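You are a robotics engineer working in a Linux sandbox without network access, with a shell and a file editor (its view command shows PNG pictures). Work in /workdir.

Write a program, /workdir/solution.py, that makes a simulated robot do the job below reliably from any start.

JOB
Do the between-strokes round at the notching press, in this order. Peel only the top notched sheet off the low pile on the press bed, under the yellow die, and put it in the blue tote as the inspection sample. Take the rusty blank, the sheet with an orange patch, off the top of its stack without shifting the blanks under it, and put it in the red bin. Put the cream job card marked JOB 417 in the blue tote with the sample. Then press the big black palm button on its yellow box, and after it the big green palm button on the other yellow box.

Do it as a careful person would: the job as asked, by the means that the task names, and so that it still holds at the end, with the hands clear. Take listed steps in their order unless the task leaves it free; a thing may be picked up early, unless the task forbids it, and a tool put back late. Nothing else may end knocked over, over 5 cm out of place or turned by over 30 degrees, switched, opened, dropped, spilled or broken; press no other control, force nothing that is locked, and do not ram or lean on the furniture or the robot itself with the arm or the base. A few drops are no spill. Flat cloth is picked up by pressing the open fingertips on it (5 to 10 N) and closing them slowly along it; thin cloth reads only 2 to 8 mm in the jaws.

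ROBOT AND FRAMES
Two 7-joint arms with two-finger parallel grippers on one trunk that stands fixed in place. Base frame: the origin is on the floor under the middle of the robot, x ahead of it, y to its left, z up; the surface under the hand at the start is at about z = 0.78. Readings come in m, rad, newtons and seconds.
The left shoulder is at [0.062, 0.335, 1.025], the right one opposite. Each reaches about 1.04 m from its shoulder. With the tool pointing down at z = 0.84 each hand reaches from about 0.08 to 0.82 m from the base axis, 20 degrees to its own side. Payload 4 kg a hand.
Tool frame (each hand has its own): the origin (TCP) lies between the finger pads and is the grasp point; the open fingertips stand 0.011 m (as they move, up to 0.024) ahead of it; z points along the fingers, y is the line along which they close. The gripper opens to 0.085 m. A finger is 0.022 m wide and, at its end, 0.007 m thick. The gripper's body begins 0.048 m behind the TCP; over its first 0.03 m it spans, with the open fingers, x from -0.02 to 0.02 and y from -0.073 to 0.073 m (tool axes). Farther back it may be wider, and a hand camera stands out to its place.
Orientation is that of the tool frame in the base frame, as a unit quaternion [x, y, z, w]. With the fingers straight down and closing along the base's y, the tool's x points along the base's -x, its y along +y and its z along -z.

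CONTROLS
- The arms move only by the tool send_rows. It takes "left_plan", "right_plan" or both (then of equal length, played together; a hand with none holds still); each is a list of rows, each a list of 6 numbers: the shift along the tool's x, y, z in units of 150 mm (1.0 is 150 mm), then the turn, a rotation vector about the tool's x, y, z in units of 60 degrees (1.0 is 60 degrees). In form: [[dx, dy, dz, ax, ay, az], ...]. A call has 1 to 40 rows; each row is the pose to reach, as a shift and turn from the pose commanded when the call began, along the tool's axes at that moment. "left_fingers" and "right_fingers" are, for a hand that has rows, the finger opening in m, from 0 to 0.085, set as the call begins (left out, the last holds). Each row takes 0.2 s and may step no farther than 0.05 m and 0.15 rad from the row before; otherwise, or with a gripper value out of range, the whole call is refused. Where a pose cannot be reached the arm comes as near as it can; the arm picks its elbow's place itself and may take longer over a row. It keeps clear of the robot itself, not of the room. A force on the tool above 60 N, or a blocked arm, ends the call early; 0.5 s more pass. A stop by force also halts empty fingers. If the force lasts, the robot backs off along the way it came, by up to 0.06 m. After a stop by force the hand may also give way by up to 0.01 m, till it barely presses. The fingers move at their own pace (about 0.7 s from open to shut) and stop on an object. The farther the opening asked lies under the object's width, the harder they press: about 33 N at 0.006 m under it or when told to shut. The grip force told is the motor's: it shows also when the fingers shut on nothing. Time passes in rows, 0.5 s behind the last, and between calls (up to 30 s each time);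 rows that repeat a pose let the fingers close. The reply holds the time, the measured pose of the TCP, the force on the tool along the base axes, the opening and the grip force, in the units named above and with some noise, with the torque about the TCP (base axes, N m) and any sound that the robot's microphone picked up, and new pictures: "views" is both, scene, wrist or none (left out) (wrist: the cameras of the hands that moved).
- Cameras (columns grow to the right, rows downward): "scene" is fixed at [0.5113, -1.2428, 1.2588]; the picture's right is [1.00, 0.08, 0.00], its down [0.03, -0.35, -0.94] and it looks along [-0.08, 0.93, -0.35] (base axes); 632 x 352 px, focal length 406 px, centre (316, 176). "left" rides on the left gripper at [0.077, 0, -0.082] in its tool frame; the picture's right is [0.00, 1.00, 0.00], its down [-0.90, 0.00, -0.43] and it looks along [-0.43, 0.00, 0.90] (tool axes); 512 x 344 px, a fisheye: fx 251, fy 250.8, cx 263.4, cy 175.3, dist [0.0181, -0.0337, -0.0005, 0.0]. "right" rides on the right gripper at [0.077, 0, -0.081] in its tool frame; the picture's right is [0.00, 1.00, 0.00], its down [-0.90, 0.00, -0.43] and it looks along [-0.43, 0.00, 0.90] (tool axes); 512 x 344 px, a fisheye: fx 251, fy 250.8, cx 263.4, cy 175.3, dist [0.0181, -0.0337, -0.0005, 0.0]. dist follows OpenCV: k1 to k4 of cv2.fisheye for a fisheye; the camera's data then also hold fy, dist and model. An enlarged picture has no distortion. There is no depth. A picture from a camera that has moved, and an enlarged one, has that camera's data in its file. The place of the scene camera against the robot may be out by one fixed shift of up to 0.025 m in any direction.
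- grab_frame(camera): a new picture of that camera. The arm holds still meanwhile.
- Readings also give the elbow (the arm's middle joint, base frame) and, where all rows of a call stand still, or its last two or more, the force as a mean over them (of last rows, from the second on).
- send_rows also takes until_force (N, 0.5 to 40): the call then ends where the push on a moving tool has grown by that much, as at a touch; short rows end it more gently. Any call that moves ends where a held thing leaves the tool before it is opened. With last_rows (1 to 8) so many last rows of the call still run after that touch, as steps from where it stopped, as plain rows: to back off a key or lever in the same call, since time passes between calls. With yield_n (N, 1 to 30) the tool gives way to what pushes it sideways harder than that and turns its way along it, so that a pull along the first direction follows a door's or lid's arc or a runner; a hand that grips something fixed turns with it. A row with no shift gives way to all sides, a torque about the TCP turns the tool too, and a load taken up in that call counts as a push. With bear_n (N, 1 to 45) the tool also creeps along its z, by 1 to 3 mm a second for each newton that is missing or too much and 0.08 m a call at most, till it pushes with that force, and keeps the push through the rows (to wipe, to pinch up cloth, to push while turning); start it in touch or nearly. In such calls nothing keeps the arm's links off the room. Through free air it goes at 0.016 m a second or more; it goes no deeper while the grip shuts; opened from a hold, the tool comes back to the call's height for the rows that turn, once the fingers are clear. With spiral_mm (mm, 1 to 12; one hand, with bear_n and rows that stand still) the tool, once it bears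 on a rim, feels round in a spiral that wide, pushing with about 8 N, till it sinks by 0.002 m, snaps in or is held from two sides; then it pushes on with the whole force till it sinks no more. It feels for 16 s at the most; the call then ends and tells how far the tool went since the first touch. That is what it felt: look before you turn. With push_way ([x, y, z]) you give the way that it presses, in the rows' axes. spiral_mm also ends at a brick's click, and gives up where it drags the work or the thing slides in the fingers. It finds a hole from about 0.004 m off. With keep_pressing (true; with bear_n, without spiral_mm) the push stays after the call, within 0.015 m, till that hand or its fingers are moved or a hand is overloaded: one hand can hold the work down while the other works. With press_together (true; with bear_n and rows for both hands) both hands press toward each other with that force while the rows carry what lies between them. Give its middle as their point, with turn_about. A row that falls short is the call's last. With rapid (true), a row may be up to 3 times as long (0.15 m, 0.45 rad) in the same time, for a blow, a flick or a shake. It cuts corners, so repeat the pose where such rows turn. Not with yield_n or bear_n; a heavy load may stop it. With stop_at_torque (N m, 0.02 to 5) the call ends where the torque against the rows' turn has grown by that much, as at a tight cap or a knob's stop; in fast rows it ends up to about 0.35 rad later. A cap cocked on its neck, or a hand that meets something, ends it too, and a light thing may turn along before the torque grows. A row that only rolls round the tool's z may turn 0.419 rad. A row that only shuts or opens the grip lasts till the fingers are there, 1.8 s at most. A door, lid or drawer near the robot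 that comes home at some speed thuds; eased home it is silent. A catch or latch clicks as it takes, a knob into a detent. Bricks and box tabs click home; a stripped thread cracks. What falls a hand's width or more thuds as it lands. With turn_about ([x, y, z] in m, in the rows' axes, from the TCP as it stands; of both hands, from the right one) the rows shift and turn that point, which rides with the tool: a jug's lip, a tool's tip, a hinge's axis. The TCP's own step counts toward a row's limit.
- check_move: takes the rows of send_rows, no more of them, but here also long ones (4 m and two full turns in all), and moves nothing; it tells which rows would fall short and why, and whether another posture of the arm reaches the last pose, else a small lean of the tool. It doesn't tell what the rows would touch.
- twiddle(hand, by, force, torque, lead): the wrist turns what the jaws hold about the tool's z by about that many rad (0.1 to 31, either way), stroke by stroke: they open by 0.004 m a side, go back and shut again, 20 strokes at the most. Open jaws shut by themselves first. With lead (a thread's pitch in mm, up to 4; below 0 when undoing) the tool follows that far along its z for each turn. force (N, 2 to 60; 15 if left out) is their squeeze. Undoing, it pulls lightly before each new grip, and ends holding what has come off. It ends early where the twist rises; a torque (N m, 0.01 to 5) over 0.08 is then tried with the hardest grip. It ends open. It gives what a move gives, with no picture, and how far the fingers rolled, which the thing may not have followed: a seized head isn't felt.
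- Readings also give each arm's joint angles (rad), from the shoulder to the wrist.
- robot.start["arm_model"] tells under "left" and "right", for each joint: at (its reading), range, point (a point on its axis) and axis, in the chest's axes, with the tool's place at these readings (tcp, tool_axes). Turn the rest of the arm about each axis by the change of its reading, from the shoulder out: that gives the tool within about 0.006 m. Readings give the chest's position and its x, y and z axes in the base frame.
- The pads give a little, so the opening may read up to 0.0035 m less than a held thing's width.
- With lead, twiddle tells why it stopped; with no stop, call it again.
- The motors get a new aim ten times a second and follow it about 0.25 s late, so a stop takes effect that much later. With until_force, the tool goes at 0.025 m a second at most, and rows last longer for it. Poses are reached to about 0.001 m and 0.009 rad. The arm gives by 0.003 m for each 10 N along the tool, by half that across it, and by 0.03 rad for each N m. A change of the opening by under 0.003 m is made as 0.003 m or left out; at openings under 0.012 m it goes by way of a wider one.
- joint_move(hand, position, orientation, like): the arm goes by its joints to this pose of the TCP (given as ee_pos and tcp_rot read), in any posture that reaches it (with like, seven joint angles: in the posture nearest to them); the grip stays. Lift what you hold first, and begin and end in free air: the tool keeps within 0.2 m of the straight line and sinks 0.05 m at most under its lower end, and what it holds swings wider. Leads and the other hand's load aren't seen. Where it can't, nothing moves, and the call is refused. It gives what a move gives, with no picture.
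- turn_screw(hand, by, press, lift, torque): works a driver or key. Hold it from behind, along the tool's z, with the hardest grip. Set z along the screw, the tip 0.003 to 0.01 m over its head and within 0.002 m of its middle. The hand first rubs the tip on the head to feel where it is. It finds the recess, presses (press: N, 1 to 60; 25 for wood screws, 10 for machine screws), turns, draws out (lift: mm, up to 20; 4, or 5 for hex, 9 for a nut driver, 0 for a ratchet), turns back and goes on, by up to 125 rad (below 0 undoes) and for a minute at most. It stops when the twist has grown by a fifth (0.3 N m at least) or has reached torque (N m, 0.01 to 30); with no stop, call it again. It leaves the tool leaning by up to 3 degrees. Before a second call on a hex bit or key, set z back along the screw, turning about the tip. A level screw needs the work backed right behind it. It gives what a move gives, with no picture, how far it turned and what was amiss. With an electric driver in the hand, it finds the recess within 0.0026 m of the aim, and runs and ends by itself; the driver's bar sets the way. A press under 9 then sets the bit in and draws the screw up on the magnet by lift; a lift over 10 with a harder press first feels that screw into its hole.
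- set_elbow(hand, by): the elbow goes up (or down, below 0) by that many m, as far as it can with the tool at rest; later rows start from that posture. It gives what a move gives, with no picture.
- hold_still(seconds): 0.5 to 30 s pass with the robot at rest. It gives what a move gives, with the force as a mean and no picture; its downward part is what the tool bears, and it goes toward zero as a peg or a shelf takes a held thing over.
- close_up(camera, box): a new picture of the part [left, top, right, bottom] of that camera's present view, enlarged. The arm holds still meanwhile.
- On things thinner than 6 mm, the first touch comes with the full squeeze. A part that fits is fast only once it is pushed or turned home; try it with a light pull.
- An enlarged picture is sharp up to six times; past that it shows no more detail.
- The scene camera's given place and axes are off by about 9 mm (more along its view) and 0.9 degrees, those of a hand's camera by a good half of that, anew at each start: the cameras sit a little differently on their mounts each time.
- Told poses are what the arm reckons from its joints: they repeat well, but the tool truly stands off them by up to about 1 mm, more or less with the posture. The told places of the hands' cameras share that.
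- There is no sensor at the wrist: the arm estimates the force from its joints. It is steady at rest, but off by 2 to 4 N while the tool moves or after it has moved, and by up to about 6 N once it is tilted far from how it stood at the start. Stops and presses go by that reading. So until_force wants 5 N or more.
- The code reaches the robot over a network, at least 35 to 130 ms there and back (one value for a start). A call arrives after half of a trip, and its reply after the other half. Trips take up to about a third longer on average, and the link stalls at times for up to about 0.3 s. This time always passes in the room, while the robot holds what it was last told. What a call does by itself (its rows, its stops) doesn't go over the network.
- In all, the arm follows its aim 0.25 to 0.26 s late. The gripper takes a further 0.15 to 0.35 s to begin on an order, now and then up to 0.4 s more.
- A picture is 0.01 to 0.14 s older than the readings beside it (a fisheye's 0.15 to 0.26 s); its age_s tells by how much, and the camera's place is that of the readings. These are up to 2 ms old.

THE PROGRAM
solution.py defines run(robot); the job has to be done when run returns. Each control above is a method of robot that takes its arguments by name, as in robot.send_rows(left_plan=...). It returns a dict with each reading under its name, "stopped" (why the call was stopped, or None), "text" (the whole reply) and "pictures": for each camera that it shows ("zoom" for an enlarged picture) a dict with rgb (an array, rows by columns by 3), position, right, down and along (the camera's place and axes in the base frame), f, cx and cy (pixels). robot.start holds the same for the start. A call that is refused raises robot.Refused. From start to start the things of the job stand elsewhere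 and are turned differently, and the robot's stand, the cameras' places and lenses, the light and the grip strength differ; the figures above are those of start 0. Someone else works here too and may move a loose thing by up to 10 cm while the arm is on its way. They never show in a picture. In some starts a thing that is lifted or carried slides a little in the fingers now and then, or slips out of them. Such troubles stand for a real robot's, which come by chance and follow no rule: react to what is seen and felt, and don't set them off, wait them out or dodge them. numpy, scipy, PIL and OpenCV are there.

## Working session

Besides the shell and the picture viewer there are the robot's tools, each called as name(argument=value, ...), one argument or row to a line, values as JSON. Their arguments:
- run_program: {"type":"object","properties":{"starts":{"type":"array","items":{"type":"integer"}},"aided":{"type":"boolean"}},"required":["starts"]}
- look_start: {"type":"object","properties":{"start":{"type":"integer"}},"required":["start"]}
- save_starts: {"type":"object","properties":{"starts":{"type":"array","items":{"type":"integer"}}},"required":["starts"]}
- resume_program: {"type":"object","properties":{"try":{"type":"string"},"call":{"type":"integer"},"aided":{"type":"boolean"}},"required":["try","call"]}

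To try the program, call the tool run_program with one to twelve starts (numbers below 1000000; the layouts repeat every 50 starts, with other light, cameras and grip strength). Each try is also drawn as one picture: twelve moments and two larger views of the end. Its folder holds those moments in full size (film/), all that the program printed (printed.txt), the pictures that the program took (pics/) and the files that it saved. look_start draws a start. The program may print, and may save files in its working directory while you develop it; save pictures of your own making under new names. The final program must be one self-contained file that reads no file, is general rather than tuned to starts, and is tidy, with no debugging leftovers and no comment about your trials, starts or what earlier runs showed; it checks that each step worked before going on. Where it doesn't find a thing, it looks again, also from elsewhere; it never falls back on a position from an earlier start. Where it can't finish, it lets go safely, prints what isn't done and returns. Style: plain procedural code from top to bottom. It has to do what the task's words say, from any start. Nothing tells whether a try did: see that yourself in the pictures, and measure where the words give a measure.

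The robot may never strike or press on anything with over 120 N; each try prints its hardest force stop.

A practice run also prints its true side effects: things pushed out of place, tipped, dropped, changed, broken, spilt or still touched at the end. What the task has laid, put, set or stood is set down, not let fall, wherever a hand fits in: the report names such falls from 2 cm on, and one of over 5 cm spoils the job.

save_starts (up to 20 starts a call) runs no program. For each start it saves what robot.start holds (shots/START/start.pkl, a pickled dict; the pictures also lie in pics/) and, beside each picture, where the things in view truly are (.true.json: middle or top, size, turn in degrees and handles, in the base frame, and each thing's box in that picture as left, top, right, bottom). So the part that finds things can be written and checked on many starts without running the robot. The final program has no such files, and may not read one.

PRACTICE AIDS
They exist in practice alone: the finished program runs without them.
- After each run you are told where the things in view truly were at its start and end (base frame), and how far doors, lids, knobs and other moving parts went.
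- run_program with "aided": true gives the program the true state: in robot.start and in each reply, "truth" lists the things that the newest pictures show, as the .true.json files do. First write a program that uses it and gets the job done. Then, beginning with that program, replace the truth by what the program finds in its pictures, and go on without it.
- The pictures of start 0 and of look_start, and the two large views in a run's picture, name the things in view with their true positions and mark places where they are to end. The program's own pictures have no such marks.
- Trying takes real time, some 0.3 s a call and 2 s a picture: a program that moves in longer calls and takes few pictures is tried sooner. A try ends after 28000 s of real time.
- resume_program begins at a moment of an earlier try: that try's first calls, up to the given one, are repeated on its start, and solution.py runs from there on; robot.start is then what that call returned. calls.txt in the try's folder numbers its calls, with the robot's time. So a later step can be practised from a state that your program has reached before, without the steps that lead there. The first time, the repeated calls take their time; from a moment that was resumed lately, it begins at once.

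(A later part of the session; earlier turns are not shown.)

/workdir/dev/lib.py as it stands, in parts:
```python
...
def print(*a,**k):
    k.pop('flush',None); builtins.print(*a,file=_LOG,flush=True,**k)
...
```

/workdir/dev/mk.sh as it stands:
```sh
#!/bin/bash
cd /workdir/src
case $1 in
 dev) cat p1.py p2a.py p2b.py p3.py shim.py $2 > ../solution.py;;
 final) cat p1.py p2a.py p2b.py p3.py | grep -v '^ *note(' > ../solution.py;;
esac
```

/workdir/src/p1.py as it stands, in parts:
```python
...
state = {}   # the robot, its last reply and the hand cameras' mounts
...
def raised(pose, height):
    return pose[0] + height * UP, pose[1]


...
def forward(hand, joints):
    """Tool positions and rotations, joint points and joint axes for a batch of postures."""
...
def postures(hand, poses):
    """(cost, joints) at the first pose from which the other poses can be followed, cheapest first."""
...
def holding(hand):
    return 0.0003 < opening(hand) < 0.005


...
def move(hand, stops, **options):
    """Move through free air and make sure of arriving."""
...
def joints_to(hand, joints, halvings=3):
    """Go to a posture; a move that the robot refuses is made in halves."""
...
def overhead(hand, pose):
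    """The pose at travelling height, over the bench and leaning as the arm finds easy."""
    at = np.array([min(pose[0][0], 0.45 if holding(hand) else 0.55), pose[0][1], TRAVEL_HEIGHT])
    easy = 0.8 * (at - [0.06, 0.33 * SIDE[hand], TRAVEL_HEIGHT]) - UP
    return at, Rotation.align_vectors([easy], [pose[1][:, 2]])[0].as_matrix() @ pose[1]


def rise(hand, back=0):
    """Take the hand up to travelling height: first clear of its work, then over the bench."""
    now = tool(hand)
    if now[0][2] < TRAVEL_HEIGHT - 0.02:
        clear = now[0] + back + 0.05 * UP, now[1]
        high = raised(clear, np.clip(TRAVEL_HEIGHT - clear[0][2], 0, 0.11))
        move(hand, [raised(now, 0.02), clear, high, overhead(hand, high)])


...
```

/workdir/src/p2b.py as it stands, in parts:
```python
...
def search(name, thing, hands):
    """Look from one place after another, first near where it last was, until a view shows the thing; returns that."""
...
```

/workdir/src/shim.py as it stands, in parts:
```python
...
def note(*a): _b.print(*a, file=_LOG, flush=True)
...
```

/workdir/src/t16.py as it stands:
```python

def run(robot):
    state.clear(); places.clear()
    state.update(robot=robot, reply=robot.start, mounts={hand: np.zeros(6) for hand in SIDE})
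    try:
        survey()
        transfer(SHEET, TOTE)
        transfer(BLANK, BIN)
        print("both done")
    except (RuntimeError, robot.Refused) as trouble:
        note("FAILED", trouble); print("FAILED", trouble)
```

run_program(
  starts=[357,383,369,375],
  aided=true,
)

```text
start 357: the program ran to its end; ended at 327 s after 151 calls; force stops 0; side effects: none; picture: runs/091_start357/film.png
truly, at the start (base frame, m): notched sheet middle [0.819, -0.103, 0.787], turned -77.0 degrees; dispatch tote middle [0.328, -0.309, 0.84], turned 105.0 degrees; rusty blank middle [0.702, 0.334, 0.88], turned -90.0 degrees; reject bin middle [0.373, 0.321, 0.842], turned 170.0 degrees; job card middle [0.3, 0.019, 0.811], turned -90.0 degrees; black palm button middle [0.535, 0.08, 0.849], slid to -0.0 (shut 0.0, open 0.006); green palm button middle [0.535, -0.3, 0.849], slid to -0.0 (shut 0.0, open 0.006); sanding block middle [0.3, 0.019, 0.795], turned -90.0 degrees; counter reset button middle [0.515, 0.255, 0.852], slid to -0.0 (shut 0.0, open 0.005); mode selector middle [0.53, 0.35, 0.854], turned to 0.0 degrees (shut 0.0, open 60.0)
truly, at the end (base frame, m): notched sheet middle [0.338, -0.372, 0.784], turned 105.0 degrees; dispatch tote middle [0.355, -0.368, 0.84], turned 106.0 degrees; rusty blank middle [0.369, 0.321, 0.784], turned -99.0 degrees; reject bin middle [0.374, 0.321, 0.843], turned 170.0 degrees; job card middle [0.3, 0.019, 0.811], turned -90.0 degrees; black palm button middle [0.535, 0.08, 0.849], slid to -0.0 (shut 0.0, open 0.006); green palm button middle [0.535, -0.3, 0.849], slid to -0.0 (shut 0.0, open 0.006); counter reset button middle [0.515, 0.255, 0.852], slid to -0.0 (shut 0.0, open 0.005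); mode selector middle [0.53, 0.35, 0.854], turned to 0.0 degrees (shut 0.0, open 60.0); stop button middle [0.52, 0.415, 0.852], slid to -0.0 (shut 0.0, open 0.005); mains isolator middle [0.43, -0.78, 0.863], turned to 90.0 degrees (shut 0.0, open 90.0); start button middle [0.52, 0.465, 0.852], slid to -0.0 (shut 0.0, open 0.005); emergency stop knob middle [0.535, 0.53, 0.869], slid to 0.0 (shut 0.0, open 0.008); steel blank middle [0.702, 0.335, 0.879], turned -91.0 degrees; steel blank middle [0.702, 0.334, 0.879], turned -91.0 degrees; steel blank middle [0.702, 0.334, 0.878], turned -91.0 degrees
truly, parts that move: black palm button slides from 0 (shut) to 6 (open) mm: -0 at the start, -0 to -0 on the way, -0 at the end; green palm button slides from 0 (shut) to 6 (open) mm: -0 at the start, -0 to -0 on the way, -0 at the end; counter reset button slides from 0 (shut) to 5 (open) mm: -0 at the start, -0 to -0 on the way, -0 at the end; mode selector turns from 0 (shut) to 60 (open) degrees: 0 at the start, 0 to 0 on the way, 0 at the end; stop button slides from 0 (shut) to 5 (open) mm: -0 at the start, -0 to -0 on the way, -0 at the end; emergency stop knob slides from 0 (shut) to 8 (open) mm: 0 at the start, 0 to 0 on the way, 0 at the end; start button slides from 0 (shut) to 5 (open) mm: -0 at the start, -0 to -0 on the way, -0 at the end; mains isolator turns from 0 (shut) to 90 (open) degrees: 90 at the start, 90 to 90 on the way, 90 at the end
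both done

start 383: the program ran to its end; ended at 299 s after 127 calls; force stops 0; side effects: none; picture: runs/091_start383/film.png
truly, at the start (base frame, m): notched sheet middle [0.819, -0.103, 0.787], turned -77.0 degrees; dispatch tote middle [0.34, -0.269, 0.84], turned -90.0 degrees; rusty blank middle [0.702, 0.334, 0.88], turned -90.0 degrees; reject bin middle [0.316, 0.37, 0.842], turned 59.0 degrees; job card middle [0.3, 0.061, 0.811], turned -90.0 degrees; black palm button middle [0.535, 0.08, 0.849], slid to -0.0 (shut 0.0, open 0.006); green palm button middle [0.535, -0.3, 0.849], slid to -0.0 (shut 0.0, open 0.006); sanding block middle [0.3, 0.061, 0.795], turned -90.0 degrees; counter reset button middle [0.515, 0.255, 0.852], slid to -0.0 (shut 0.0, open 0.005); mode selector middle [0.53, 0.35, 0.854], turned to 0.0 degrees (shut 0.0, open 60.0)
truly, at the end (base frame, m): notched sheet middle [0.321, -0.267, 0.784], turned 89.0 degrees; dispatch tote middle [0.34, -0.269, 0.84], turned -90.0 degrees; rusty blank middle [0.314, 0.368, 0.784], turned 149.0 degrees; reject bin middle [0.316, 0.37, 0.843], turned 59.0 degrees; job card middle [0.3, 0.061, 0.811], turned -90.0 degrees; black palm button middle [0.535, 0.08, 0.849], slid to -0.0 (shut 0.0, open 0.006); green palm button middle [0.535, -0.3, 0.849], slid to -0.0 (shut 0.0, open 0.006); mains isolator middle [0.43, -0.78, 0.863], turned to 90.0 degrees (shut 0.0, open 90.0); stop button middle [0.52, 0.415, 0.852], slid to -0.0 (shut 0.0, open 0.005); mode selector middle [0.53, 0.35, 0.854], turned to 0.0 degrees (shut 0.0, open 60.0); start button middle [0.52, 0.465, 0.852], slid to -0.0 (shut 0.0, open 0.005); counter reset button middle [0.515, 0.255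, 0.852], slid to -0.0 (shut 0.0, open 0.005); emergency stop knob middle [0.535, 0.53, 0.869], slid to 0.0 (shut 0.0, open 0.008)
truly, parts that move: black palm button slides from 0 (shut) to 6 (open) mm: -0 at the start, -0 to -0 on the way, -0 at the end; green palm button slides from 0 (shut) to 6 (open) mm: -0 at the start, -0 to -0 on the way, -0 at the end; counter reset button slides from 0 (shut) to 5 (open) mm: -0 at the start, -0 to -0 on the way, -0 at the end; mode selector turns from 0 (shut) to 60 (open) degrees: 0 at the start, 0 to 0 on the way, 0 at the end; stop button slides from 0 (shut) to 5 (open) mm: -0 at the start, -0 to -0 on the way, -0 at the end; emergency stop knob slides from 0 (shut) to 8 (open) mm: 0 at the start, 0 to 0 on the way, 0 at the end; start button slides from 0 (shut) to 5 (open) mm: -0 at the start, -0 to -0 on the way, -0 at the end; mains isolator turns from 0 (shut) to 90 (open) degrees: 90 at the start, 90 to 90 on the way, 90 at the end
both done

start 369: the program ran to its end; ended at 574 s after 221 calls; force stops 0; side effects: none; picture: runs/091_start369/film.png
truly, at the start (base frame, m): notched sheet middle [0.819, -0.103, 0.787], turned -77.0 degrees; dispatch tote middle [0.354, -0.439, 0.84], turned 9.0 degrees; rusty blank middle [0.702, 0.334, 0.88], turned -90.0 degrees; reject bin middle [0.3, 0.01, 0.842], turned -2.0 degrees; job card middle [0.3, -0.208, 0.811], turned -90.0 degrees; black palm button middle [0.535, 0.08, 0.849], slid to -0.0 (shut 0.0, open 0.006); green palm button middle [0.535, -0.3, 0.849], slid to -0.0 (shut 0.0, open 0.006); counter reset button middle [0.515, 0.255, 0.852], slid to -0.0 (shut 0.0, open 0.005); sanding block middle [0.3, -0.208,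 0.795], turned -90.0 degrees; mode selector middle [0.53, 0.35, 0.854], turned to 0.0 degrees (shut 0.0, open 60.0)
truly, at the end (base frame, m): notched sheet middle [0.321, -0.458, 0.784], turned 10.0 degrees; dispatch tote middle [0.354, -0.439, 0.84], turned 9.0 degrees; rusty blank middle [0.303, 0.01, 0.784], turned -92.0 degrees; reject bin middle [0.3, 0.01, 0.843], turned -2.0 degrees; job card middle [0.3, -0.208, 0.811], turned -90.0 degrees; black palm button middle [0.535, 0.08, 0.849], slid to -0.0 (shut 0.0, open 0.006); green palm button middle [0.535, -0.3, 0.849], slid to -0.0 (shut 0.0, open 0.006); mains isolator middle [0.43, -0.78, 0.863], turned to 90.0 degrees (shut 0.0, open 90.0); sanding block middle [0.3, -0.208, 0.795], turned -90.0 degrees
truly, parts that move: black palm button slides from 0 (shut) to 6 (open) mm: -0 at the start, -0 to -0 on the way, -0 at the end; green palm button slides from 0 (shut) to 6 (open) mm: -0 at the start, -0 to -0 on the way, -0 at the end; counter reset button slides from 0 (shut) to 5 (open) mm: -0 at the start, -0 to -0 on the way, -0 at the end; mode selector turns from 0 (shut) to 60 (open) degrees: 0 at the start, 0 to 0 on the way, 0 at the end; stop button slides from 0 (shut) to 5 (open) mm: -0 at the start, -0 to -0 on the way, -0 at the end; emergency stop knob slides from 0 (shut) to 8 (open) mm: 0 at the start, 0 to 0 on the way, 0 at the end; start button slides from 0 (shut) to 5 (open) mm: -0 at the start, -0 to -0 on the way, -0 at the end; mains isolator turns from 0 (shut) to 90 (open) degrees: 90 at the start, 90 to 90 on the way, 90 at the end
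both done

start 375: the program ran to its end; ended at 278 s after 128 calls; force stops 0; side effects: none; picture: runs/091_start375/film.png
truly, at the start (base frame, m): notched sheet middle [0.819, -0.153, 0.787], turned -77.0 degrees; dispatch tote middle [0.34, -0.318, 0.84], turned 167.0 degrees; rusty blank middle [0.702, 0.284, 0.88], turned -90.0 degrees; reject bin middle [0.377, 0.136, 0.843], turned 24.0 degrees; job card middle [0.343, -0.09, 0.811], turned -90.0 degrees; black palm button middle [0.535, 0.03, 0.849], slid to -0.0 (shut 0.0, open 0.006); green palm button middle [0.535, -0.35, 0.849], slid to -0.0 (shut 0.0, open 0.006); counter reset button middle [0.515, 0.205, 0.852], slid to -0.0 (shut 0.0, open 0.005); mode selector middle [0.53, 0.3, 0.854], turned to 0.0 degrees (shut 0.0, open 60.0); sanding block middle [0.343, -0.09, 0.795], turned -90.0 degrees; stop button middle [0.52, 0.365, 0.852], slid to -0.0 (shut 0.0, open 0.005)
truly, at the end (base frame, m): notched sheet middle [0.343, -0.302, 0.784], turned -11.0 degrees; dispatch tote middle [0.34, -0.318, 0.84], turned 167.0 degrees; rusty blank middle [0.379, 0.134, 0.784], turned -64.0 degrees; reject bin middle [0.377, 0.136, 0.843], turned 24.0 degrees; job card middle [0.343, -0.09, 0.811], turned -90.0 degrees; black palm button middle [0.535, 0.03, 0.849], slid to -0.0 (shut 0.0, open 0.006); green palm button middle [0.535, -0.35, 0.849], slid to -0.0 (shut 0.0, open 0.006); counter reset button middle [0.515, 0.205, 0.852], slid to -0.0 (shut 0.0, open 0.005); mode selector middle [0.53, 0.3, 0.854], turned to 0.0 degrees (shut 0.0, open 60.0); mains isolator middle [0.43, -0.83, 0.863], turned to 90.0 degrees (shut 0.0, open 90.0); sanding block middle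 [0.343, -0.09, 0.795], turned -90.0 degrees; stop button middle [0.52, 0.365, 0.852], slid to -0.0 (shut 0.0, open 0.005)
truly, parts that move: black palm button slides from 0 (shut) to 6 (open) mm: -0 at the start, -0 to -0 on the way, -0 at the end; green palm button slides from 0 (shut) to 6 (open) mm: -0 at the start, -0 to -0 on the way, -0 at the end; counter reset button slides from 0 (shut) to 5 (open) mm: -0 at the start, -0 to -0 on the way, -0 at the end; mode selector turns from 0 (shut) to 60 (open) degrees: 0 at the start, 0 to 0 on the way, 0 at the end; stop button slides from 0 (shut) to 5 (open) mm: -0 at the start, -0 to -0 on the way, -0 at the end; start button slides from 0 (shut) to 5 (open) mm: -0 at the start, -0 to -0 on the way, -0 at the end; emergency stop knob slides from 0 (shut) to 8 (open) mm: 0 at the start, 0 to 0 on the way, 0 at the end; mains isolator turns from 0 (shut) to 90 (open) degrees: 90 at the start, 90 to 90 on the way, 90 at the end
both done
```

```bash
cd /workdir; cat > dev/jt.sh <<'E'
#!/bin/bash
grep "GRIP\|PUT\|joint_move\|REFUSED\|send_rows\|FAILED\|TROUBLE\|FETCH" runs/$1/log.txt | awk '/GRIP/{on=1} on' | sed 's/joints_to<//g; s/send_rows  send<//; s/F \[[^]]*\]//; s/  */ /g; s/\[ /[/g; s/np.float64//g; s/stopped in row.*force on.*/FORCE/' | cut -c1-150
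E
chmod +x dev/jt.sh; dev/jt.sh 091_start357; dev/jt.sh 091_start383 | head -60
```

```text
GRIP ['right', 8, 40, 1, 0, 0.0] 3.724260340475076
 50 132.2 r joint_move travel<approach [0.5503 -0.116 1.1297] w 0.0163 0.0 [-0.09 0.31 -0.72 1.38 0.3 1.13 -0.46] 
 53 135.8 r move<approach [0.6797 -0.1153 0.8971] w 0.0852 0.0 [0.25 0.65 -0.22 1.66 0.88 0.35 -1.01] 
 54 136.8 r move<approach [0.6813 -0.116 0.8967] w 0.0852 0.1 [0.28 0.65 -0.19 1.66 0.89 0.35 -1.04] 
 57 141.0 r move<slide_to [0.816 -0.104 0.8118] w 0.0852 0.0 [0.13 1.05 -0.37 1.17 0.83 0.44 -0.67] 
 58 143.2 r lower<touch [0.816 -0.1042 0.8023] w 0.0852 0.3 [0.14 1.06 -0.35 1.18 0.83 0.42 -0.68] the force on the tool change
 59 144.4 r slide_to<draw_out [0.8169 -0.1042 0.8021] w 0.0852 0.3 [0.14 1.06 -0.36 1.17 0.83 0.42 -0.68] 
 60 147.9 r slide_to<draw_out [0.7721 -0.1142 0.8016] w 0.0857 0.2 [0.19 0.96 -0.22 1.4 0.86 0.26 -0.81] 
 61 148.9 r slide_to<draw_out [0.7683 -0.1149 0.8175] w 0.0852 0.0 [0.16 0.94 -0.28 1.38 0.83 0.34 -0.76] 
 62 150.4 r move<draw_out [0.6864 -0.1343 0.8978] w 0.0852 0.0 [0.16 0.65 -0.26 1.68 0.8 0.3 -0.82] 
 65 157.9 r move<pinch_up [0.6953 -0.1302 0.8215] w 0.0355 0.1 [0.11 0.87 -0.36 1.91 2.6 0.58 -0.98] 
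 66 159.7 r move<pinch_up [0.7274 -0.1231 0.7937] w 0.0355 0.0 [0.11 0.96 -0.36 1.79 2.62 0.56 -0.96] 
 67 161.7 r lower<touch [0.7278 -0.1229 0.787 ] w 0.0355 1.0 [0.11 0.98 -0.37 1.79 2.63 0.58 -0.96] the force on the tool change
 68 162.8 r pinch_up<transfer [0.7282 -0.123 0.7854] w 0.0367 4.0 [0.11 0.99 -0.37 1.79 2.63 0.59 -0.96] 
 69 164.3 r pinch_up<transfer [0.7304 -0.1223 0.7913] w 0.0224 34.2 [0.09 1. -0.39 1.81 2.68 0.65 -0.98] 
 70 168.3 r pinch_up<transfer [0.7527 -0.1183 0.859 ] w 0.0009 26.3 [0.19 0.83 -0.24 1.7 2.43 0.35 -0.84] 
 71 172.4 r move<rise [0.451 -0.1235 1.1302] w 0.0009 26.0 [1.57 0.09 1.22 1.6 3. -1.18 -1.66] 
PUT 1 62 True [2.61, 2.81, 3.73, 3.93, 4.17, 5.03]
 72 179.0 r joint_move travel<hover [0.3284 -0.7302 1.218 ] w 0.0009 26.3 [-0.54 0.02 0.53 1.42 3. -1.18 -1.65] 
 REFUSED joint_move it found no way there; nothing moved
 REFUSED joint_move it found no way there; nothing moved
 73 182.4 r joint_move joints_to [0.5654 -0.6875 1.4336] w 0.0009 26.2 [-0.4 0.01 0.38 1.44 2.25 -0.42 -1.58] 
 REFUSED joint_move it found no way there; nothing moved
 74 185.0 r joint_move joints_to [0.5729 -0.6893 1.5102] w 0.0009 26.6 [-0.33 0. 0.3 1.46 1.85 -0.05 -1.52] 
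 75 186.9 r joint_move joints_to [0.5483 -0.7026 1.5048] w 0.0009 27.3 [-0.26 -0. 0.23 1.46 1.51 0.33 -1.52] 
 76 194.2 r joint_move travel [0.3067 -0.314 1.1702] w 0.0009 25.9 [0.05 -0.03 -0.04 1.51 0.03 1.84 -1.4 ] 
 79 199.0 r joint_move look_from<search [0.2794 -0.3089 1.1698] w 0.0009 26.9 [0.8 -0.4 0.35 1.76 0.22 1.61 -0.45] 
 82 203.3 r joint_move travel<hover [0.3321 -0.374 1.1703] w 0.0009 26.0 [0.04 0.02 0.13 1.45 0.06 1.83 -1.18] 
PUT 1 62 True [2.37, 2.57, 2.91, 3.61, 3.67, 3.87]
 83 205.2 r joint_move travel<hover [0.3319 -0.3739 1.1703] w 0.0009 26.6 [0.04 0.02 0.13 1.45 0.06 1.83 -1.17] 
 86 209.1 r move<set_down [0.331 -0.3736 0.9167] w 0.0009 26.5 [0.08 0.44 0.13 1.88 0.1 1.29 -1.3 ] 
 87 213.6 r lower<set_down [0.3312 -0.3735 0.8836] w 0.0009 26.1 [0.06 0.51 0.1 1.92 0.1 1.2 -1.31] the force on the tool change
 88 215.3 r set_down<carry [0.3313 -0.3735 0.8836] w 0.016 0.0 [0.06 0.51 0.1 1.92 0.1 1.2 -1.31] 
 89 218.2 r move<set_down [0.3509 -0.368 1.0263] w 0.016 0.1 [0.08 0.34 0.11 1.63 0.1 1.64 -1.28] 
 90 219.2 r move<set_down [0.3528 -0.3668 1.0264] w 0.016 0.0 [0.08 0.34 0.11 1.62 0.1 1.64 -1.28] 
 91 220.9 r move<set_down [0.3333 -0.3729 1.1702] w 0.016 0.1 [0.04 0.03 0.13 1.45 0.07 1.83 -1.19] 
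GRIP ['left', 0, 37, 1, 0, -0.037] 4.251987159792309
 94 228.9 r joint_move travel<use_only [0.2503 -0.6602 1.1803] w 0.016 0.0 [-0.49 0.03 0.59 1.42 -0.03 1.52 0.04] 
 95 232.5 l joint_move travel<approach [0.5494 0.3349 1.1299] w 0.016 0.0 [-0.22 0.16 -0.25 1.48 0.06 1.13 -0.04] 
 98 236.2 l move<approach [0.5658 0.3328 0.9896] w 0.0852 0.0 [-0.19 0.2 -0.2 2.04 0.13 0.29 -0.11] 
 99 237.2 l move<approach [0.5647 0.3348 0.9906] w 0.0852 0.0 [-0.2 0.2 -0.21 2.04 0.12 0.29 -0.1 ] 
102 240.8 l move<slide_to [0.7019 0.3338 0.9062] w 0.0852 0.1 [-0.07 0.6 -0.09 1.73 0.2 0.22 -0.16] 
103 243.0 l lower<touch [0.7021 0.3344 0.8957] w 0.0852 0.8 [-0.07 0.61 -0.08 1.74 0.2 0.19 -0.16] the force on the tool change
104 244.2 l slide_to<draw_out [0.7025 0.3342 0.8955] w 0.0852 0.7 [-0.06 0.61 -0.07 1.74 0.2 0.18 -0.17] 
105 247.3 l slide_to<draw_out [0.6614 0.3341 0.895 ] w 0.0852 0.9 [-0.06 0.54 -0.06 1.89 0.2 0.09 -0.17] 
106 248.4 l slide_to<draw_out [0.6586 0.3341 0.9139] w 0.0852 0.1 [-0.06 0.51 -0.07 1.86 0.19 0.18 -0.17] 
107 249.9 l move<draw_out [0.5664 0.3351 0.9904] w 0.0852 0.1 [-0.18 0.2 -0.19 2.03 0.11 0.3 -0.09] 
110 253.3 l move<slide_to [0.6586 0.3343 0.9064] w 0.0852 0.1 [-0.06 0.52 -0.07 1.88 0.18 0.14 -0.16] 
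111 255.6 l lower<touch [0.6587 0.3338 0.8958] w 0.0852 0.5 [-0.05 0.54 -0.05 1.89 0.18 0.1 -0.16] the force on the tool change
112 256.8 l slide_to<draw_out [0.6591 0.3339 0.8954] w 0.0852 1.1 [-0.05 0.54 -0.05 1.89 0.18 0.09 -0.16] 
113 258.1 l slide_to<draw_out [0.6652 0.3346 0.8951] w 0.0857 1.0 [-0.04 0.55 -0.04 1.87 0.18 0.11 -0.17] 
114 259.1 l slide_to<draw_out [0.6646 0.3346 0.9152] w 0.0852 0.0 [-0.06 0.52 -0.07 1.84 0.18 0.19 -0.16] 
115 260.6 l move<draw_out [0.5662 0.3349 0.9897] w 0.0852 0.0 [-0.17 0.2 -0.18 2.04 0.11 0.3 -0.09] 
118 267.7 l move<pinch_up [0.5815 0.2971 0.9134] w 0.0328 0.0 [-0.39 0.58 -0.67 2.38 -0.51 -0.77 -1.02] 
119 269.5 l move<pinch_up [0.6164 0.2982 0.8876] w 0.0328 0.1 [-0.34 0.68 -0.62 2.29 -0.51 -0.79 -0.99] 
120 271.4 l lower<touch [0.6161 0.2973 0.8803] w 0.0332 0.9 [-0.34 0.71 -0.61 2.3 -0.48 -0.83 -1. ] the force on the tool change
121 272.5 l pinch_up<transfer [0.6168 0.2986 0.8782] w 0.0343 4.9 [-0.35 0.73 -0.62 2.3 -0.45 -0.85 -1.01] 
122 274.1 l pinch_up<transfer [0.6192 0.2987 0.8836] w 0.0216 33.9 [-0.36 0.74 -0.62 2.31 -0.41 -0.9 -1.02] 
123 278.7 l pinch_up<transfer [0.6381 0.298 0.9472] w 0.0009 26.6 [-0.35 0.51 -0.57 2.17 -0.62 -0.5 -0.9 ] 
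124 284.5 l move<rise [0.4506 0.2976 1.1292] w 0.0009 26.0 [-1.33 0.27 -1.74 1.65 -2.76 -1.25 1.15] 
PUT 3 78 True [2.15, 2.91, 3.11, 3.2, 3.23, 3.89, 3.89, 4.09]
 REFUSED joint_move it found no way there; nothing moved
 REFUSED joint_move it found no way there; nothing moved
125 287.7 l joint_move joints_to [0.6589 0.3124 1.2784] w 0.0009 27.2 [-0.97 0.16 -1.29 1.64 -2.09 -0.55 0.48] 
 REFUSED joint_move it found no way there; nothing moved
126 289.5 l joint_move joints_to [0.6842 0.2363 1.3574] w 0.0009 26.6 [-0.77 0.11 -1.06 1.63 -1.74 -0.21 0.14] 
127 292.0 l joint_move joints_to [0.6598 0.14 1.3811] w 0.0009 26.4 [-0.58 0.07 -0.85 1.62 -1.42 0.12 -0.17] 
 REFUSED joint_move it found no way there; nothing moved
 REFUSED joint_move it found no way there; nothing moved
128 293.8 l joint_move joints_to [0.6003 0.0735 1.3447] w 0.0009 26.1 [-0.54 0.03 -0.78 1.61 -1.04 0.46 -0.55] 
129 295.5 l joint_move joints_to [0.5292 0.0774 1.2681] w 0.0009 26.2 [-0.17 -0.03 -0.38 1.61 -0.7 0.81 -0.88] 
130 298.8 l joint_move joints_to [0.3706 0.283 1.1702] w 0.0009 26.3 [0.08 -0.12 -0.05 1.59 -0.01 1.5 -1.55] 
133 305.2 l joint_move look_from<search [0.3194 0.3204 1.1707] w 0.0009 26.5 [0.11 -0.25 0.04 1.68 0.02 1.54 -0.06] 
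136 311.7 l joint_move travel<hover [0.3729 0.2828 1.1707] w 0.0009 26.3 [0.02 -0.12 -0.1 1.58 -0.02 1.5 -1.52] 
137 313.8 l move<set_down [0.4027 0.2789 0.9271] w 0.0009 26.3 [0.03 0.13 -0.13 2.19 0.04 0.62 -1.59] 
138 318.8 l lower<set_down [0.403 0.2768 0.8902] w 0.0009 26.6 [0.1 0.2 -0.06 2.26 0.03 0.46 -1.6 ] the force on the tool change
139 320.6 l set_down<carry [0.4031 0.2769 0.8902] w 0.016 0.7 [0.09 0.2 -0.06 2.26 0.02 0.47 -1.58] 
140 324.2 l move<set_down [0.393 0.2804 1.0397] w 0.016 0.0 [0.07 -0.06 -0.06 1.96 -0.01 1.03 -1.54] 
141 325.8 l move<set_down [0.3723 0.2821 1.1693] w 0.016 0.1 [0.07 -0.12 -0.06 1.59 -0.02 1.5 -1.53] 
GRIP ['right', 8, 40, 1, 0, 0.0] 3.699027784730113
 50 134.7 r joint_move travel<approach [0.5499 -0.1164 1.1301] w 0.0165 0.1 [-0.1 0.31 -0.72 1.38 0.29 1.13 -0.45] 
 53 138.5 r move<approach [0.681 -0.1169 0.8964] w 0.0853 0.0 [0.26 0.66 -0.22 1.66 0.88 0.36 -1.02] 
 56 142.9 r move<slide_to [0.8159 -0.1041 0.8121] w 0.0853 0.0 [0.14 1.05 -0.37 1.18 0.83 0.43 -0.68] 
 57 145.7 r lower<touch [0.8161 -0.1048 0.8017] w 0.0853 0.0 [0.15 1.06 -0.34 1.19 0.84 0.4 -0.7 ] the force on the tool change
 58 146.9 r slide_to<draw_out [0.8164 -0.1039 0.8011] w 0.0856 0.1 [0.14 1.06 -0.36 1.17 0.83 0.42 -0.67] 
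 59 150.3 r slide_to<draw_out [0.7709 -0.1141 0.8009] w 0.0856 0.4 [0.19 0.96 -0.22 1.39 0.86 0.27 -0.81] 
 60 151.3 r slide_to<draw_out [0.7681 -0.116 0.8187] w 0.0853 0.0 [0.16 0.93 -0.28 1.39 0.83 0.33 -0.76] 
 61 153.0 r move<draw_out [0.6856 -0.1343 0.897 ] w 0.0853 0.1 [0.16 0.65 -0.26 1.68 0.81 0.3 -0.81] 
 64 160.6 r move<pinch_up [0.694 -0.1314 0.8211] w 0.0357 0.0 [0.09 0.87 -0.37 1.92 2.66 0.59 -1. ] 
 65 162.4 r move<pinch_up [0.7266 -0.1241 0.7939] w 0.0357 0.1 [0.11 0.96 -0.35 1.8 2.64 0.55 -0.97] 
 66 164.6 r lower<touch [0.7269 -0.1244 0.7865] w 0.036 0.7 [0.1 0.98 -0.36 1.79 2.66 0.56 -0.97] the force on the tool change
 67 165.8 r pinch_up<transfer [0.7282 -0.1238 0.7847] w 0.0371 4.2 [0.09 1. -0.37 1.8 2.68 0.6 -0.98] 
 68 167.4 r pinch_up<transfer [0.7301 -0.1234 0.7902] w 0.0232 24.7 [0.09 1. -0.39 1.81 2.7 0.64 -0.99] 
 69 171.5 r pinch_up<transfer [0.751 -0.1185 0.8577] w 0.0009 18.0 [0.17 0.84 -0.25 1.71 2.48 0.35 -0.87] 
 70 175.7 r move<rise [0.4511 -0.1242 1.1322] w 0.0009 17.5 [1.46 0.07 1.07 1.6 3.04 -1.18 -1.68] 
 71 176.7 r move<rise [0.4505 -0.122 1.1295] w 0.0009 17.8 [1.46 0.07 1.07 1.61 3.04 -1.17 -1.68] 
PUT 1 62 True [2.63, 2.83, 3.31, 3.71, 3.91, 4.22]
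 72 183.5 r joint_move travel<hover [0.3207 -0.7378 1.2189] w 0.0009 17.9 [-0.36 0.02 0.73 1.43 3.02 -1.17 -1.67] 
 REFUSED joint_move it found no way there; nothing moved
 REFUSED joint_move it found no way there; nothing moved
 73 186.8 r joint_move joints_to [0.4543 -0.8098 1.424 ] w 0.0009 18.2 [-0.39 0.02 0.7 1.43 2.26 -0.5 -1.24] 
 REFUSED joint_move it found no way there; nothing moved
 74 188.8 r joint_move joints_to [0.4084 -0.8604 1.5061] w 0.0009 18.4 [-0.4 0.02 0.68 1.43 1.85 -0.16 -1. ] 
 75 190.7 r joint_move joints_to [0.3184 -0.9055 1.5196] w 0.0009 17.7 [-0.42 0.02 0.67 1.43 1.48 0.17 -0.8 ] 
 REFUSED joint_move it found no way there; nothing moved
 REFUSED joint_move it found no way there; nothing moved
 76 192.9 r joint_move joints_to [0.2337 -0.921 1.4533] w 0.0009 18.1 [-0.42 0.02 0.66 1.43 1.12 0.5 -0.61] 
 77 194.8 r joint_move joints_to [0.1917 -0.8859 1.3418] w 0.0009 17.8 [-0.43 0.02 0.65 1.42 0.72 0.84 -0.37] 
 78 197.9 r joint_move joints_to [0.2502 -0.6596 1.1804] w 0.0009 17.9 [-0.44 0.02 0.64 1.42 -0.02 1.52 0.03] 
 79 204.0 r joint_move travel<hover [0.3203 -0.2749 1.1703] w 0.0009 17.4 [0.21 0.01 0.04 1.47 -0.03 1.83 -1.75] 
 82 208.0 r move<set_down [0.3147 -0.2703 0.9171] w 0.0009 17.7 [0.14 0.44 0. 1.9 -0.07 1.3 -1.69] 
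 83 212.6 r lower<set_down [0.3147 -0.2699 0.8829] w 0.0009 17.7 [0.15 0.5 0. 1.94 -0.08 1.2 -1.68] the force on the tool change
 84 214.4 r set_down<carry [0.3147 -0.27 0.8829] w 0.0159 0.2 [0.15 0.49 0. 1.94 -0.08 1.19 -1.68] 
 85 217.5 r move<set_down [0.3376 -0.2711 1.0257] w 0.0159 0.0 [0.15 0.33 0.02 1.64 -0.07 1.65 -1.69] 
 86 219.3 r move<set_down [0.3171 -0.2701 1.1693] w 0.0159 0.1 [0.19 0.01 0. 1.47 -0.03 1.84 -1.77] 
GRIP ['left', 0, 37, 1, 0, -0.037] 4.674054842105249
 89 230.8 r joint_move travel<use_only [0.2496 -0.6602 1.1804] w 0.0159 0.1 [-0.48 0.03 0.6 1.42 -0.02 1.53 0.03] 
 90 234.1 l joint_move travel<approach [0.5501 0.3328 1.1299] w 0.0165 0.0 [-0.16 0.16 -0.18 1.48 0.04 1.13 -0.03] 
 93 237.5 l move<approach [0.566 0.3322 0.9907] w 0.0853 0.1 [-0.14 0.2 -0.15 2.04 0.1 0.29 -0.08] 
 96 241.4 l move<slide_to [0.7034 0.3338 0.9052] w 0.0853 0.1 [-0.06 0.6 -0.07 1.72 0.14 0.21 -0.12] 
 97 243.6 l lower<touch [0.7035 0.3331 0.896 ] w 0.0853 0.3 [-0.05 0.61 -0.06 1.73 0.14 0.18 -0.12] the force on the tool change
 98 244.8 l slide_to<draw_out [0.7038 0.3331 0.8957] w 0.0856 0.0 [-0.05 0.61 -0.06 1.74 0.14 0.17 -0.12] 
 99 248.1 l slide_to<draw_out [0.6617 0.333 0.8955] w 0.0853 0.7 [-0.03 0.55 -0.03 1.88 0.14 0.12 -0.13] 
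100 249.1 l slide_to<draw_out [0.6601 0.3331 0.9143] w 0.0853 0.1 [-0.06 0.51 -0.07 1.85 0.14 0.18 -0.12] 
101 250.9 l move<draw_out [0.5662 0.3333 0.9899] w 0.0853 0.0 [-0.13 0.2 -0.14 2.04 0.09 0.29 -0.07] 
104 258.2 l move<pinch_up [0.5805 0.2942 0.9127] w 0.0328 0.0 [-0.25 0.53 -0.52 2.38 -0.49 -0.74 -1.12] 
105 260.1 l move<pinch_up [0.6156 0.2957 0.8874] w 0.0328 0.0 [-0.24 0.65 -0.48 2.29 -0.46 -0.76 -1.1 ] 
106 262.2 l lower<touch [0.6153 0.2957 0.8803] w 0.0328 1.0 [-0.23 0.68 -0.48 2.3 -0.44 -0.81 -1.12] the force on the tool change
107 263.4 l pinch_up<transfer [0.616 0.2952 0.8786] w 0.0348 4.7 [-0.24 0.68 -0.48 2.3 -0.42 -0.82 -1.12] 
108 265.3 l pinch_up<transfer [0.6185 0.2951 0.8839] w 0.0223 24.4 [-0.24 0.69 -0.49 2.31 -0.41 -0.84 -1.13] 
109 269.3 l pinch_up<transfer [0.638 0.2956 0.9469] w 0.0009 18.1 [-0.22 0.48 -0.43 2.17 -0.59 -0.48 -0.99] 
110 274.0 l move<rise [0.4494 0.2959 1.1305] w 0.0009 17.4 [1.68 0.3 2.02 1.7 -0.4 1.3 -1.2 ] 
PUT 1 70 True [2.67, 2.86, 2.87, 3.61, 3.81, 4.07, 4.91, 5.75]
 REFUSED joint_move it found no way there; nothing moved
111 278.8 l joint_move travel [0.3835 0.3514 1.1038] w 0.0009 18.2 [0.72 0.09 1.06 1.64 -0.24 1.56 -0.16] 
112 282.7 l joint_move travel [0.2798 0.3815 1.1702] w 0.0009 17.8 [-0.16 -0.12 0.19 1.58 -0.09 1.81 0.88] 
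115 286.5 l move<set_down [0.2716 0.37 0.9228] w 0.0009 17.8 [-0.24 0.17 0.25 2.2 -0.25 1.08 1.19] 
116 291.4 l lower<set_down [0.2723 0.3697 0.887 ] w 0.0009 17.6 [-0.28 0.26 0.22 2.25 -0.28 0.96 1.24] the force on the tool change
117 293.2 l set_down<carry [0.2715 0.3694 0.8869] w 0.0159 0.4 [-0.28 0.27 0.22 2.24 -0.28 0.97 1.24] 
```

```bash
cd /workdir; cat > dev/flips.py <<'E'
import glob,re,sys,collections
lo=int(sys.argv[1]); hi=int(sys.argv[2]) if sys.argv[2:] else 999
cnt=collections.Counter()
for f in sorted(glob.glob('runs/*/log.txt')):
    n=int(f.split('/')[1][:3])
    if not lo<=n<=hi: continue
    L=open(f).read().split('\n'); k=-1; grip=None; fetch=False
    for i,l in enumerate(L):
        if l.startswith('GRIP'): grip=l; fetch=False
        if l.startswith('FETCH'): fetch=True
        if l.startswith('PUT') and grip:
            moves=[]
            for m in L[i+1:]:
                if 'joint_move' in m and 'REFUSED' not in m: moves.append(m)
                elif 'REFUSED' in m or 'HELD' in m: continue
                else: break
            g=grip
            kind='fetch' if fetch else 'blank' if "'left'" in g and re.search(r", (37|40|43|49), ",g) else 'sheet' if re.search(r", (37|40|43|49), ",g) else 'card/46'
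            cnt[kind,min(len(moves),3)]+=1
            if kind in('card/46','fetch') and len(moves)>1:
                print(f,g[:70]); 
                for m in moves: print('    ',re.sub(r' +',' ',re.sub(r'F \[[^]]*\]','',m))[:140])
print(sorted(cnt.items()))
E
python3 dev/flips.py 70 | tail -90
```

```text
runs/074_start141/log.txt GRIP ['right', 13, 46, 1, 60, -0.0185] 12.68537599623725
      87 204.2 r joint_move joints_to<joints_to<travel [ 0.6179 -0.0377 1.1517] w 0.0008 20.0 [ 1. 0.2 0.7 1.8 1.8 -0.3 -1.1] 
      88 206.6 r joint_move joints_to<joints_to<joints_to [ 0.5846 -0.0807 1.1831] w 0.0008 20.5 [ 0.8 0.1 0.2 2. 1.5 0.3 -1.3] 
      89 209.1 r joint_move joints_to<joints_to<joints_to [ 0.4682 -0.1585 1.1702] w 0.0008 20.6 [ 0.5 -0.1 -0.4 2.1 1.2 0.9 -1.5] 
runs/074_start291/log.txt GRIP ['right', 13, 46, 1, 60, -0.0185] 13.164931532603996
      87 206.6 r joint_move joints_to<joints_to<travel [ 0.6151 -0.0401 1.1527] w 0.0007 31.9 [ 1. 0.2 0.7 1.8 1.8 -0.3 -1.1] 
      88 209.2 r joint_move joints_to<joints_to<joints_to [ 0.5818 -0.0834 1.1855] w 0.0007 31.6 [ 0.8 0. 0.2 2. 1.5 0.3 -1.3] 
      89 211.6 r joint_move joints_to<joints_to<joints_to [ 0.4677 -0.1613 1.1697] w 0.0007 31.8 [ 0.4 -0.1 -0.4 2.1 1.2 0.8 -1.4] 
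runs/074_start41/log.txt GRIP ['right', 13, 46, 1, 60, -0.0185] 13.00920229262535
      78 188.6 r joint_move joints_to<joints_to<travel [ 0.6201 -0.0461 1.143 ] w 0.0008 16.2 [ 1. 0.2 0.8 1.8 1.8 -0.3 -1.1] 
      79 191.0 r joint_move joints_to<joints_to<joints_to [ 0.5853 -0.0851 1.1771] w 0.0008 16.1 [ 0.8 0. 0.2 2. 1.5 0.2 -1.3] 
      80 193.4 r joint_move joints_to<joints_to<joints_to [ 0.4694 -0.1578 1.1699] w 0.0008 15.9 [ 0.5 -0.1 -0.4 2.1 1.2 0.8 -1.5] 
runs/074_start91/log.txt GRIP ['right', 13, 46, 1, 60, -0.0185] 12.951320411299161
      78 197.3 r joint_move joints_to<joints_to<travel [ 0.6209 -0.0429 1.1459] w 0.0007 13.0 [ 1. 0.2 0.8 1.8 1.8 -0.3 -1.1] 
      79 199.9 r joint_move joints_to<joints_to<joints_to [ 0.5863 -0.0822 1.1805] w 0.0007 13.2 [ 0.8 0.1 0.2 2. 1.5 0.3 -1.3] 
      80 202.5 r joint_move joints_to<joints_to<joints_to [ 0.4695 -0.1581 1.17 ] w 0.0007 13.6 [ 0.5 -0.1 -0.4 2.1 1.2 0.9 -1.5] 
runs/075_start341/log.txt GRIP ['right', 13, 46, 1, 60, -0.0185] 12.695282406010769
     154 341.5 r joint_move joints_to<joints_to<travel [ 0.6208 -0.0421 1.1451] w 0.0009 33.5 [ 1. 0.2 0.7 1.8 1.8 -0.3 -1.1] 
     155 343.2 r joint_move joints_to<joints_to<joints_to [ 0.6141 -0.0579 1.1653] w 0.0009 34.0 [ 0.8 0.1 0.4 1.9 1.6 0. -1.1] 
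     156 344.9 r joint_move joints_to<joints_to<joints_to [ 0.5838 -0.0843 1.1765] w 0.0009 33.7 [ 0.8 0.1 0.2 2. 1.5 0.3 -1.3] 
     157 347.3 r joint_move joints_to<joints_to<joints_to [ 0.4663 -0.1604 1.1696] w 0.0009 32.9 [ 0.5 -0.1 -0.4 2.1 1.2 0.9 -1.5] 
runs/076_start241/log.txt GRIP ['right', 13, 46, 1, 60, -0.0185] 12.854047161050646
      97 218.3 r joint_move joints_to<joints_to<travel [ 0.6256 -0.0534 1.1374] w 0.0007 16.2 [ 1. 0.2 0.8 1.8 1.8 -0.3 -1.1] 
      98 220.9 r joint_move joints_to<joints_to<joints_to [ 0.5868 -0.0884 1.1749] w 0.0007 16.3 [ 0.8 0.1 0.2 2. 1.5 0.3 -1.3] 
      99 223.5 r joint_move joints_to<joints_to<joints_to [ 0.4648 -0.1616 1.17 ] w 0.0007 16.7 [ 0.5 -0.1 -0.4 2.1 1.2 0.9 -1.5] 
runs/077_start191/log.txt GRIP ['right', 13, 46, 1, 60, -0.0185] 13.156944062819512
     154 329.4 r joint_move joints_to<joints_to<travel [ 0.5963 -0.0208 1.1766] w 0.0007 34.4 [ 1.1 0.1 0.7 1.9 1.8 -0.3 -1.1] 
     155 331.3 r joint_move joints_to<joints_to<joints_to [ 0.5937 -0.0412 1.1942] w 0.0007 34.3 [ 0.9 0.1 0.4 1.9 1.6 0. -1.2] 
     156 332.8 r joint_move joints_to<joints_to<joints_to [ 0.571 -0.0729 1.1992] w 0.0007 34.1 [ 0.9 0. 0.3 2. 1.5 0.3 -1.3] 
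     157 335.5 r joint_move joints_to<joints_to<joints_to [ 0.4682 -0.158 1.17 ] w 0.0007 34.7 [ 0.5 -0.1 -0.4 2.1 1.2 0.8 -1.4] 
runs/077_start241/log.txt GRIP ['right', 13, 46, 1, 60, -0.0185] 12.872799629648467
     205 447.6 r joint_move joints_to<joints_to<travel [ 0.6022 -0.0209 1.1737] w 0.0007 17.4 [ 1.1 0.2 0.7 1.8 1.9 -0.3 -1.2] 
     206 449.5 r joint_move joints_to<joints_to<joints_to [ 0.5987 -0.041 1.1923] w 0.0007 17.3 [ 0.9 0.1 0.4 1.9 1.7 0. -1.2] 
     207 451.2 r joint_move joints_to<joints_to<joints_to [ 0.5746 -0.0741 1.1985] w 0.0007 16.4 [ 1. 0. 0.4 2. 1.5 0.3 -1.3] 
     208 454.1 r joint_move joints_to<joints_to<joints_to [ 0.4651 -0.1624 1.1695] w 0.0007 16.4 [ 0.4 -0.1 -0.4 2.1 1.2 0.9 -1.5] 
runs/077_start341/log.txt GRIP ['right', 13, 46, 1, 60, -0.0185] 12.715983930093579
      95 213.8 r joint_move joints_to<joints_to<travel [ 0.6194 -0.0424 1.146 ] w 0.0009 33.9 [ 1. 0.2 0.7 1.9 1.8 -0.3 -1.1] 
      96 215.6 r joint_move joints_to<joints_to<joints_to [ 0.6118 -0.0585 1.1619] w 0.0009 33.3 [ 0.8 0.1 0.4 1.9 1.5 0. -1.1] 
      97 217.2 r joint_move joints_to<joints_to<joints_to [ 0.5828 -0.0837 1.1771] w 0.0009 32.9 [ 0.7 0.1 0.1 2. 1.5 0.3 -1.3] 
      98 219.7 r joint_move joints_to<joints_to<joints_to [ 0.4658 -0.1599 1.1703] w 0.0009 33.3 [ 0.5 -0.1 -0.4 2.1 1.2 0.9 -1.5] 
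runs/077_start391/log.txt GRIP ['right', 13, 46, 1, 60, -0.0185] 12.973425054069038
      80 187.2 r joint_move joints_to<joints_to<travel [ 0.6201 -0.0443 1.1432] w 0.0009 31.8 [ 1. 0.2 0.7 1.8 1.8 -0.3 -1.1] 
      81 189.8 r joint_move joints_to<joints_to<joints_to [ 0.584 -0.0846 1.1772] w 0.0009 31.7 [ 0.7 0. 0.2 2. 1.5 0.3 -1.3] 
      82 192.2 r joint_move joints_to<joints_to<joints_to [ 0.4681 -0.1585 1.1703] w 0.0009 32.0 [ 0.5 -0.1 -0.4 2.1 1.2 0.9 -1.5] 
runs/089_start1091/log.txt GRIP ['right', 13, 46, 1, 60, -0.0185] 12.651884948359678
      86 204.5 r joint_move joints_to<joints_to<travel [ 0.621 -0.044 1.1487] w 0.0007 25.7 [ 1. 0.2 0.8 1.8 1.8 -0.3 -1.1] 
      87 207.0 r joint_move joints_to<joints_to<joints_to [ 0.5857 -0.0868 1.1804] w 0.0007 25.4 [ 0.8 0. 0.2 2. 1.5 0.3 -1.3] 
      88 209.5 r joint_move joints_to<joints_to<joints_to [ 0.4684 -0.1658 1.1703] w 0.0007 25.8 [ 0.5 -0.1 -0.4 2.1 1.2 0.9 -1.5] 
[(('blank', 1), 14), (('blank', 2), 1), (('blank', 3), 9), (('card/46', 1), 18), (('card/46', 3), 11), (('fetch', 1), 18), (('sheet', 1), 11), (('sheet', 3), 8)]
```

```bash
cd /workdir; python3 - <<'E'
import re
s=open('src/p1.py').read()
old='''        move(hand, [raised(now, 0.02), clear, high, overhead(hand, high)])
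'''
new='''        by_joints = holding(hand) and wrist_bend(hand) < 0.5 and postures(hand, [overhead(hand, high)])
        move(hand, [raised(now, 0.02), clear, high] + [overhead(hand, high)] * (not by_joints))
        if by_joints:
            now = np.array(state["reply"][hand + "_joint angles"])
            note("STRAY", [(round(c, 2), round(stray(hand, now, g), 3)) for c, g in by_joints[:8]])
            joints_to(hand, min(by_joints, key=lambda way: way[0] + 20 * stray(hand, now, way[1]))[1])
'''
assert old in s
s=s.replace(old,new)
old='''def rise(hand, back=0):'''
new='''def wrist_bend(hand):
    """How far the tool points down from the line of the forearm (rad)."""
    roll, bend = state["reply"][hand + "_joint angles"][4:6]
    return bend * np.cos(roll)


def stray(hand, start, end):
    """How far a load strays from the straight line on the way between two postures."""
    tcp, rotation, _, _ = forward(hand, np.linspace(start, end, 12))
    load = tcp + 0.1 * rotation[:, :, 2]
    return np.linalg.norm(load - np.linspace(load[0], load[-1], 12), axis=1).max()


def rise(hand, back=0):'''
s=s.replace(old,new)
open('src/p1.py','w').write(s)
E
dev/mk.sh dev t16.py
```

```text
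(no output)
```

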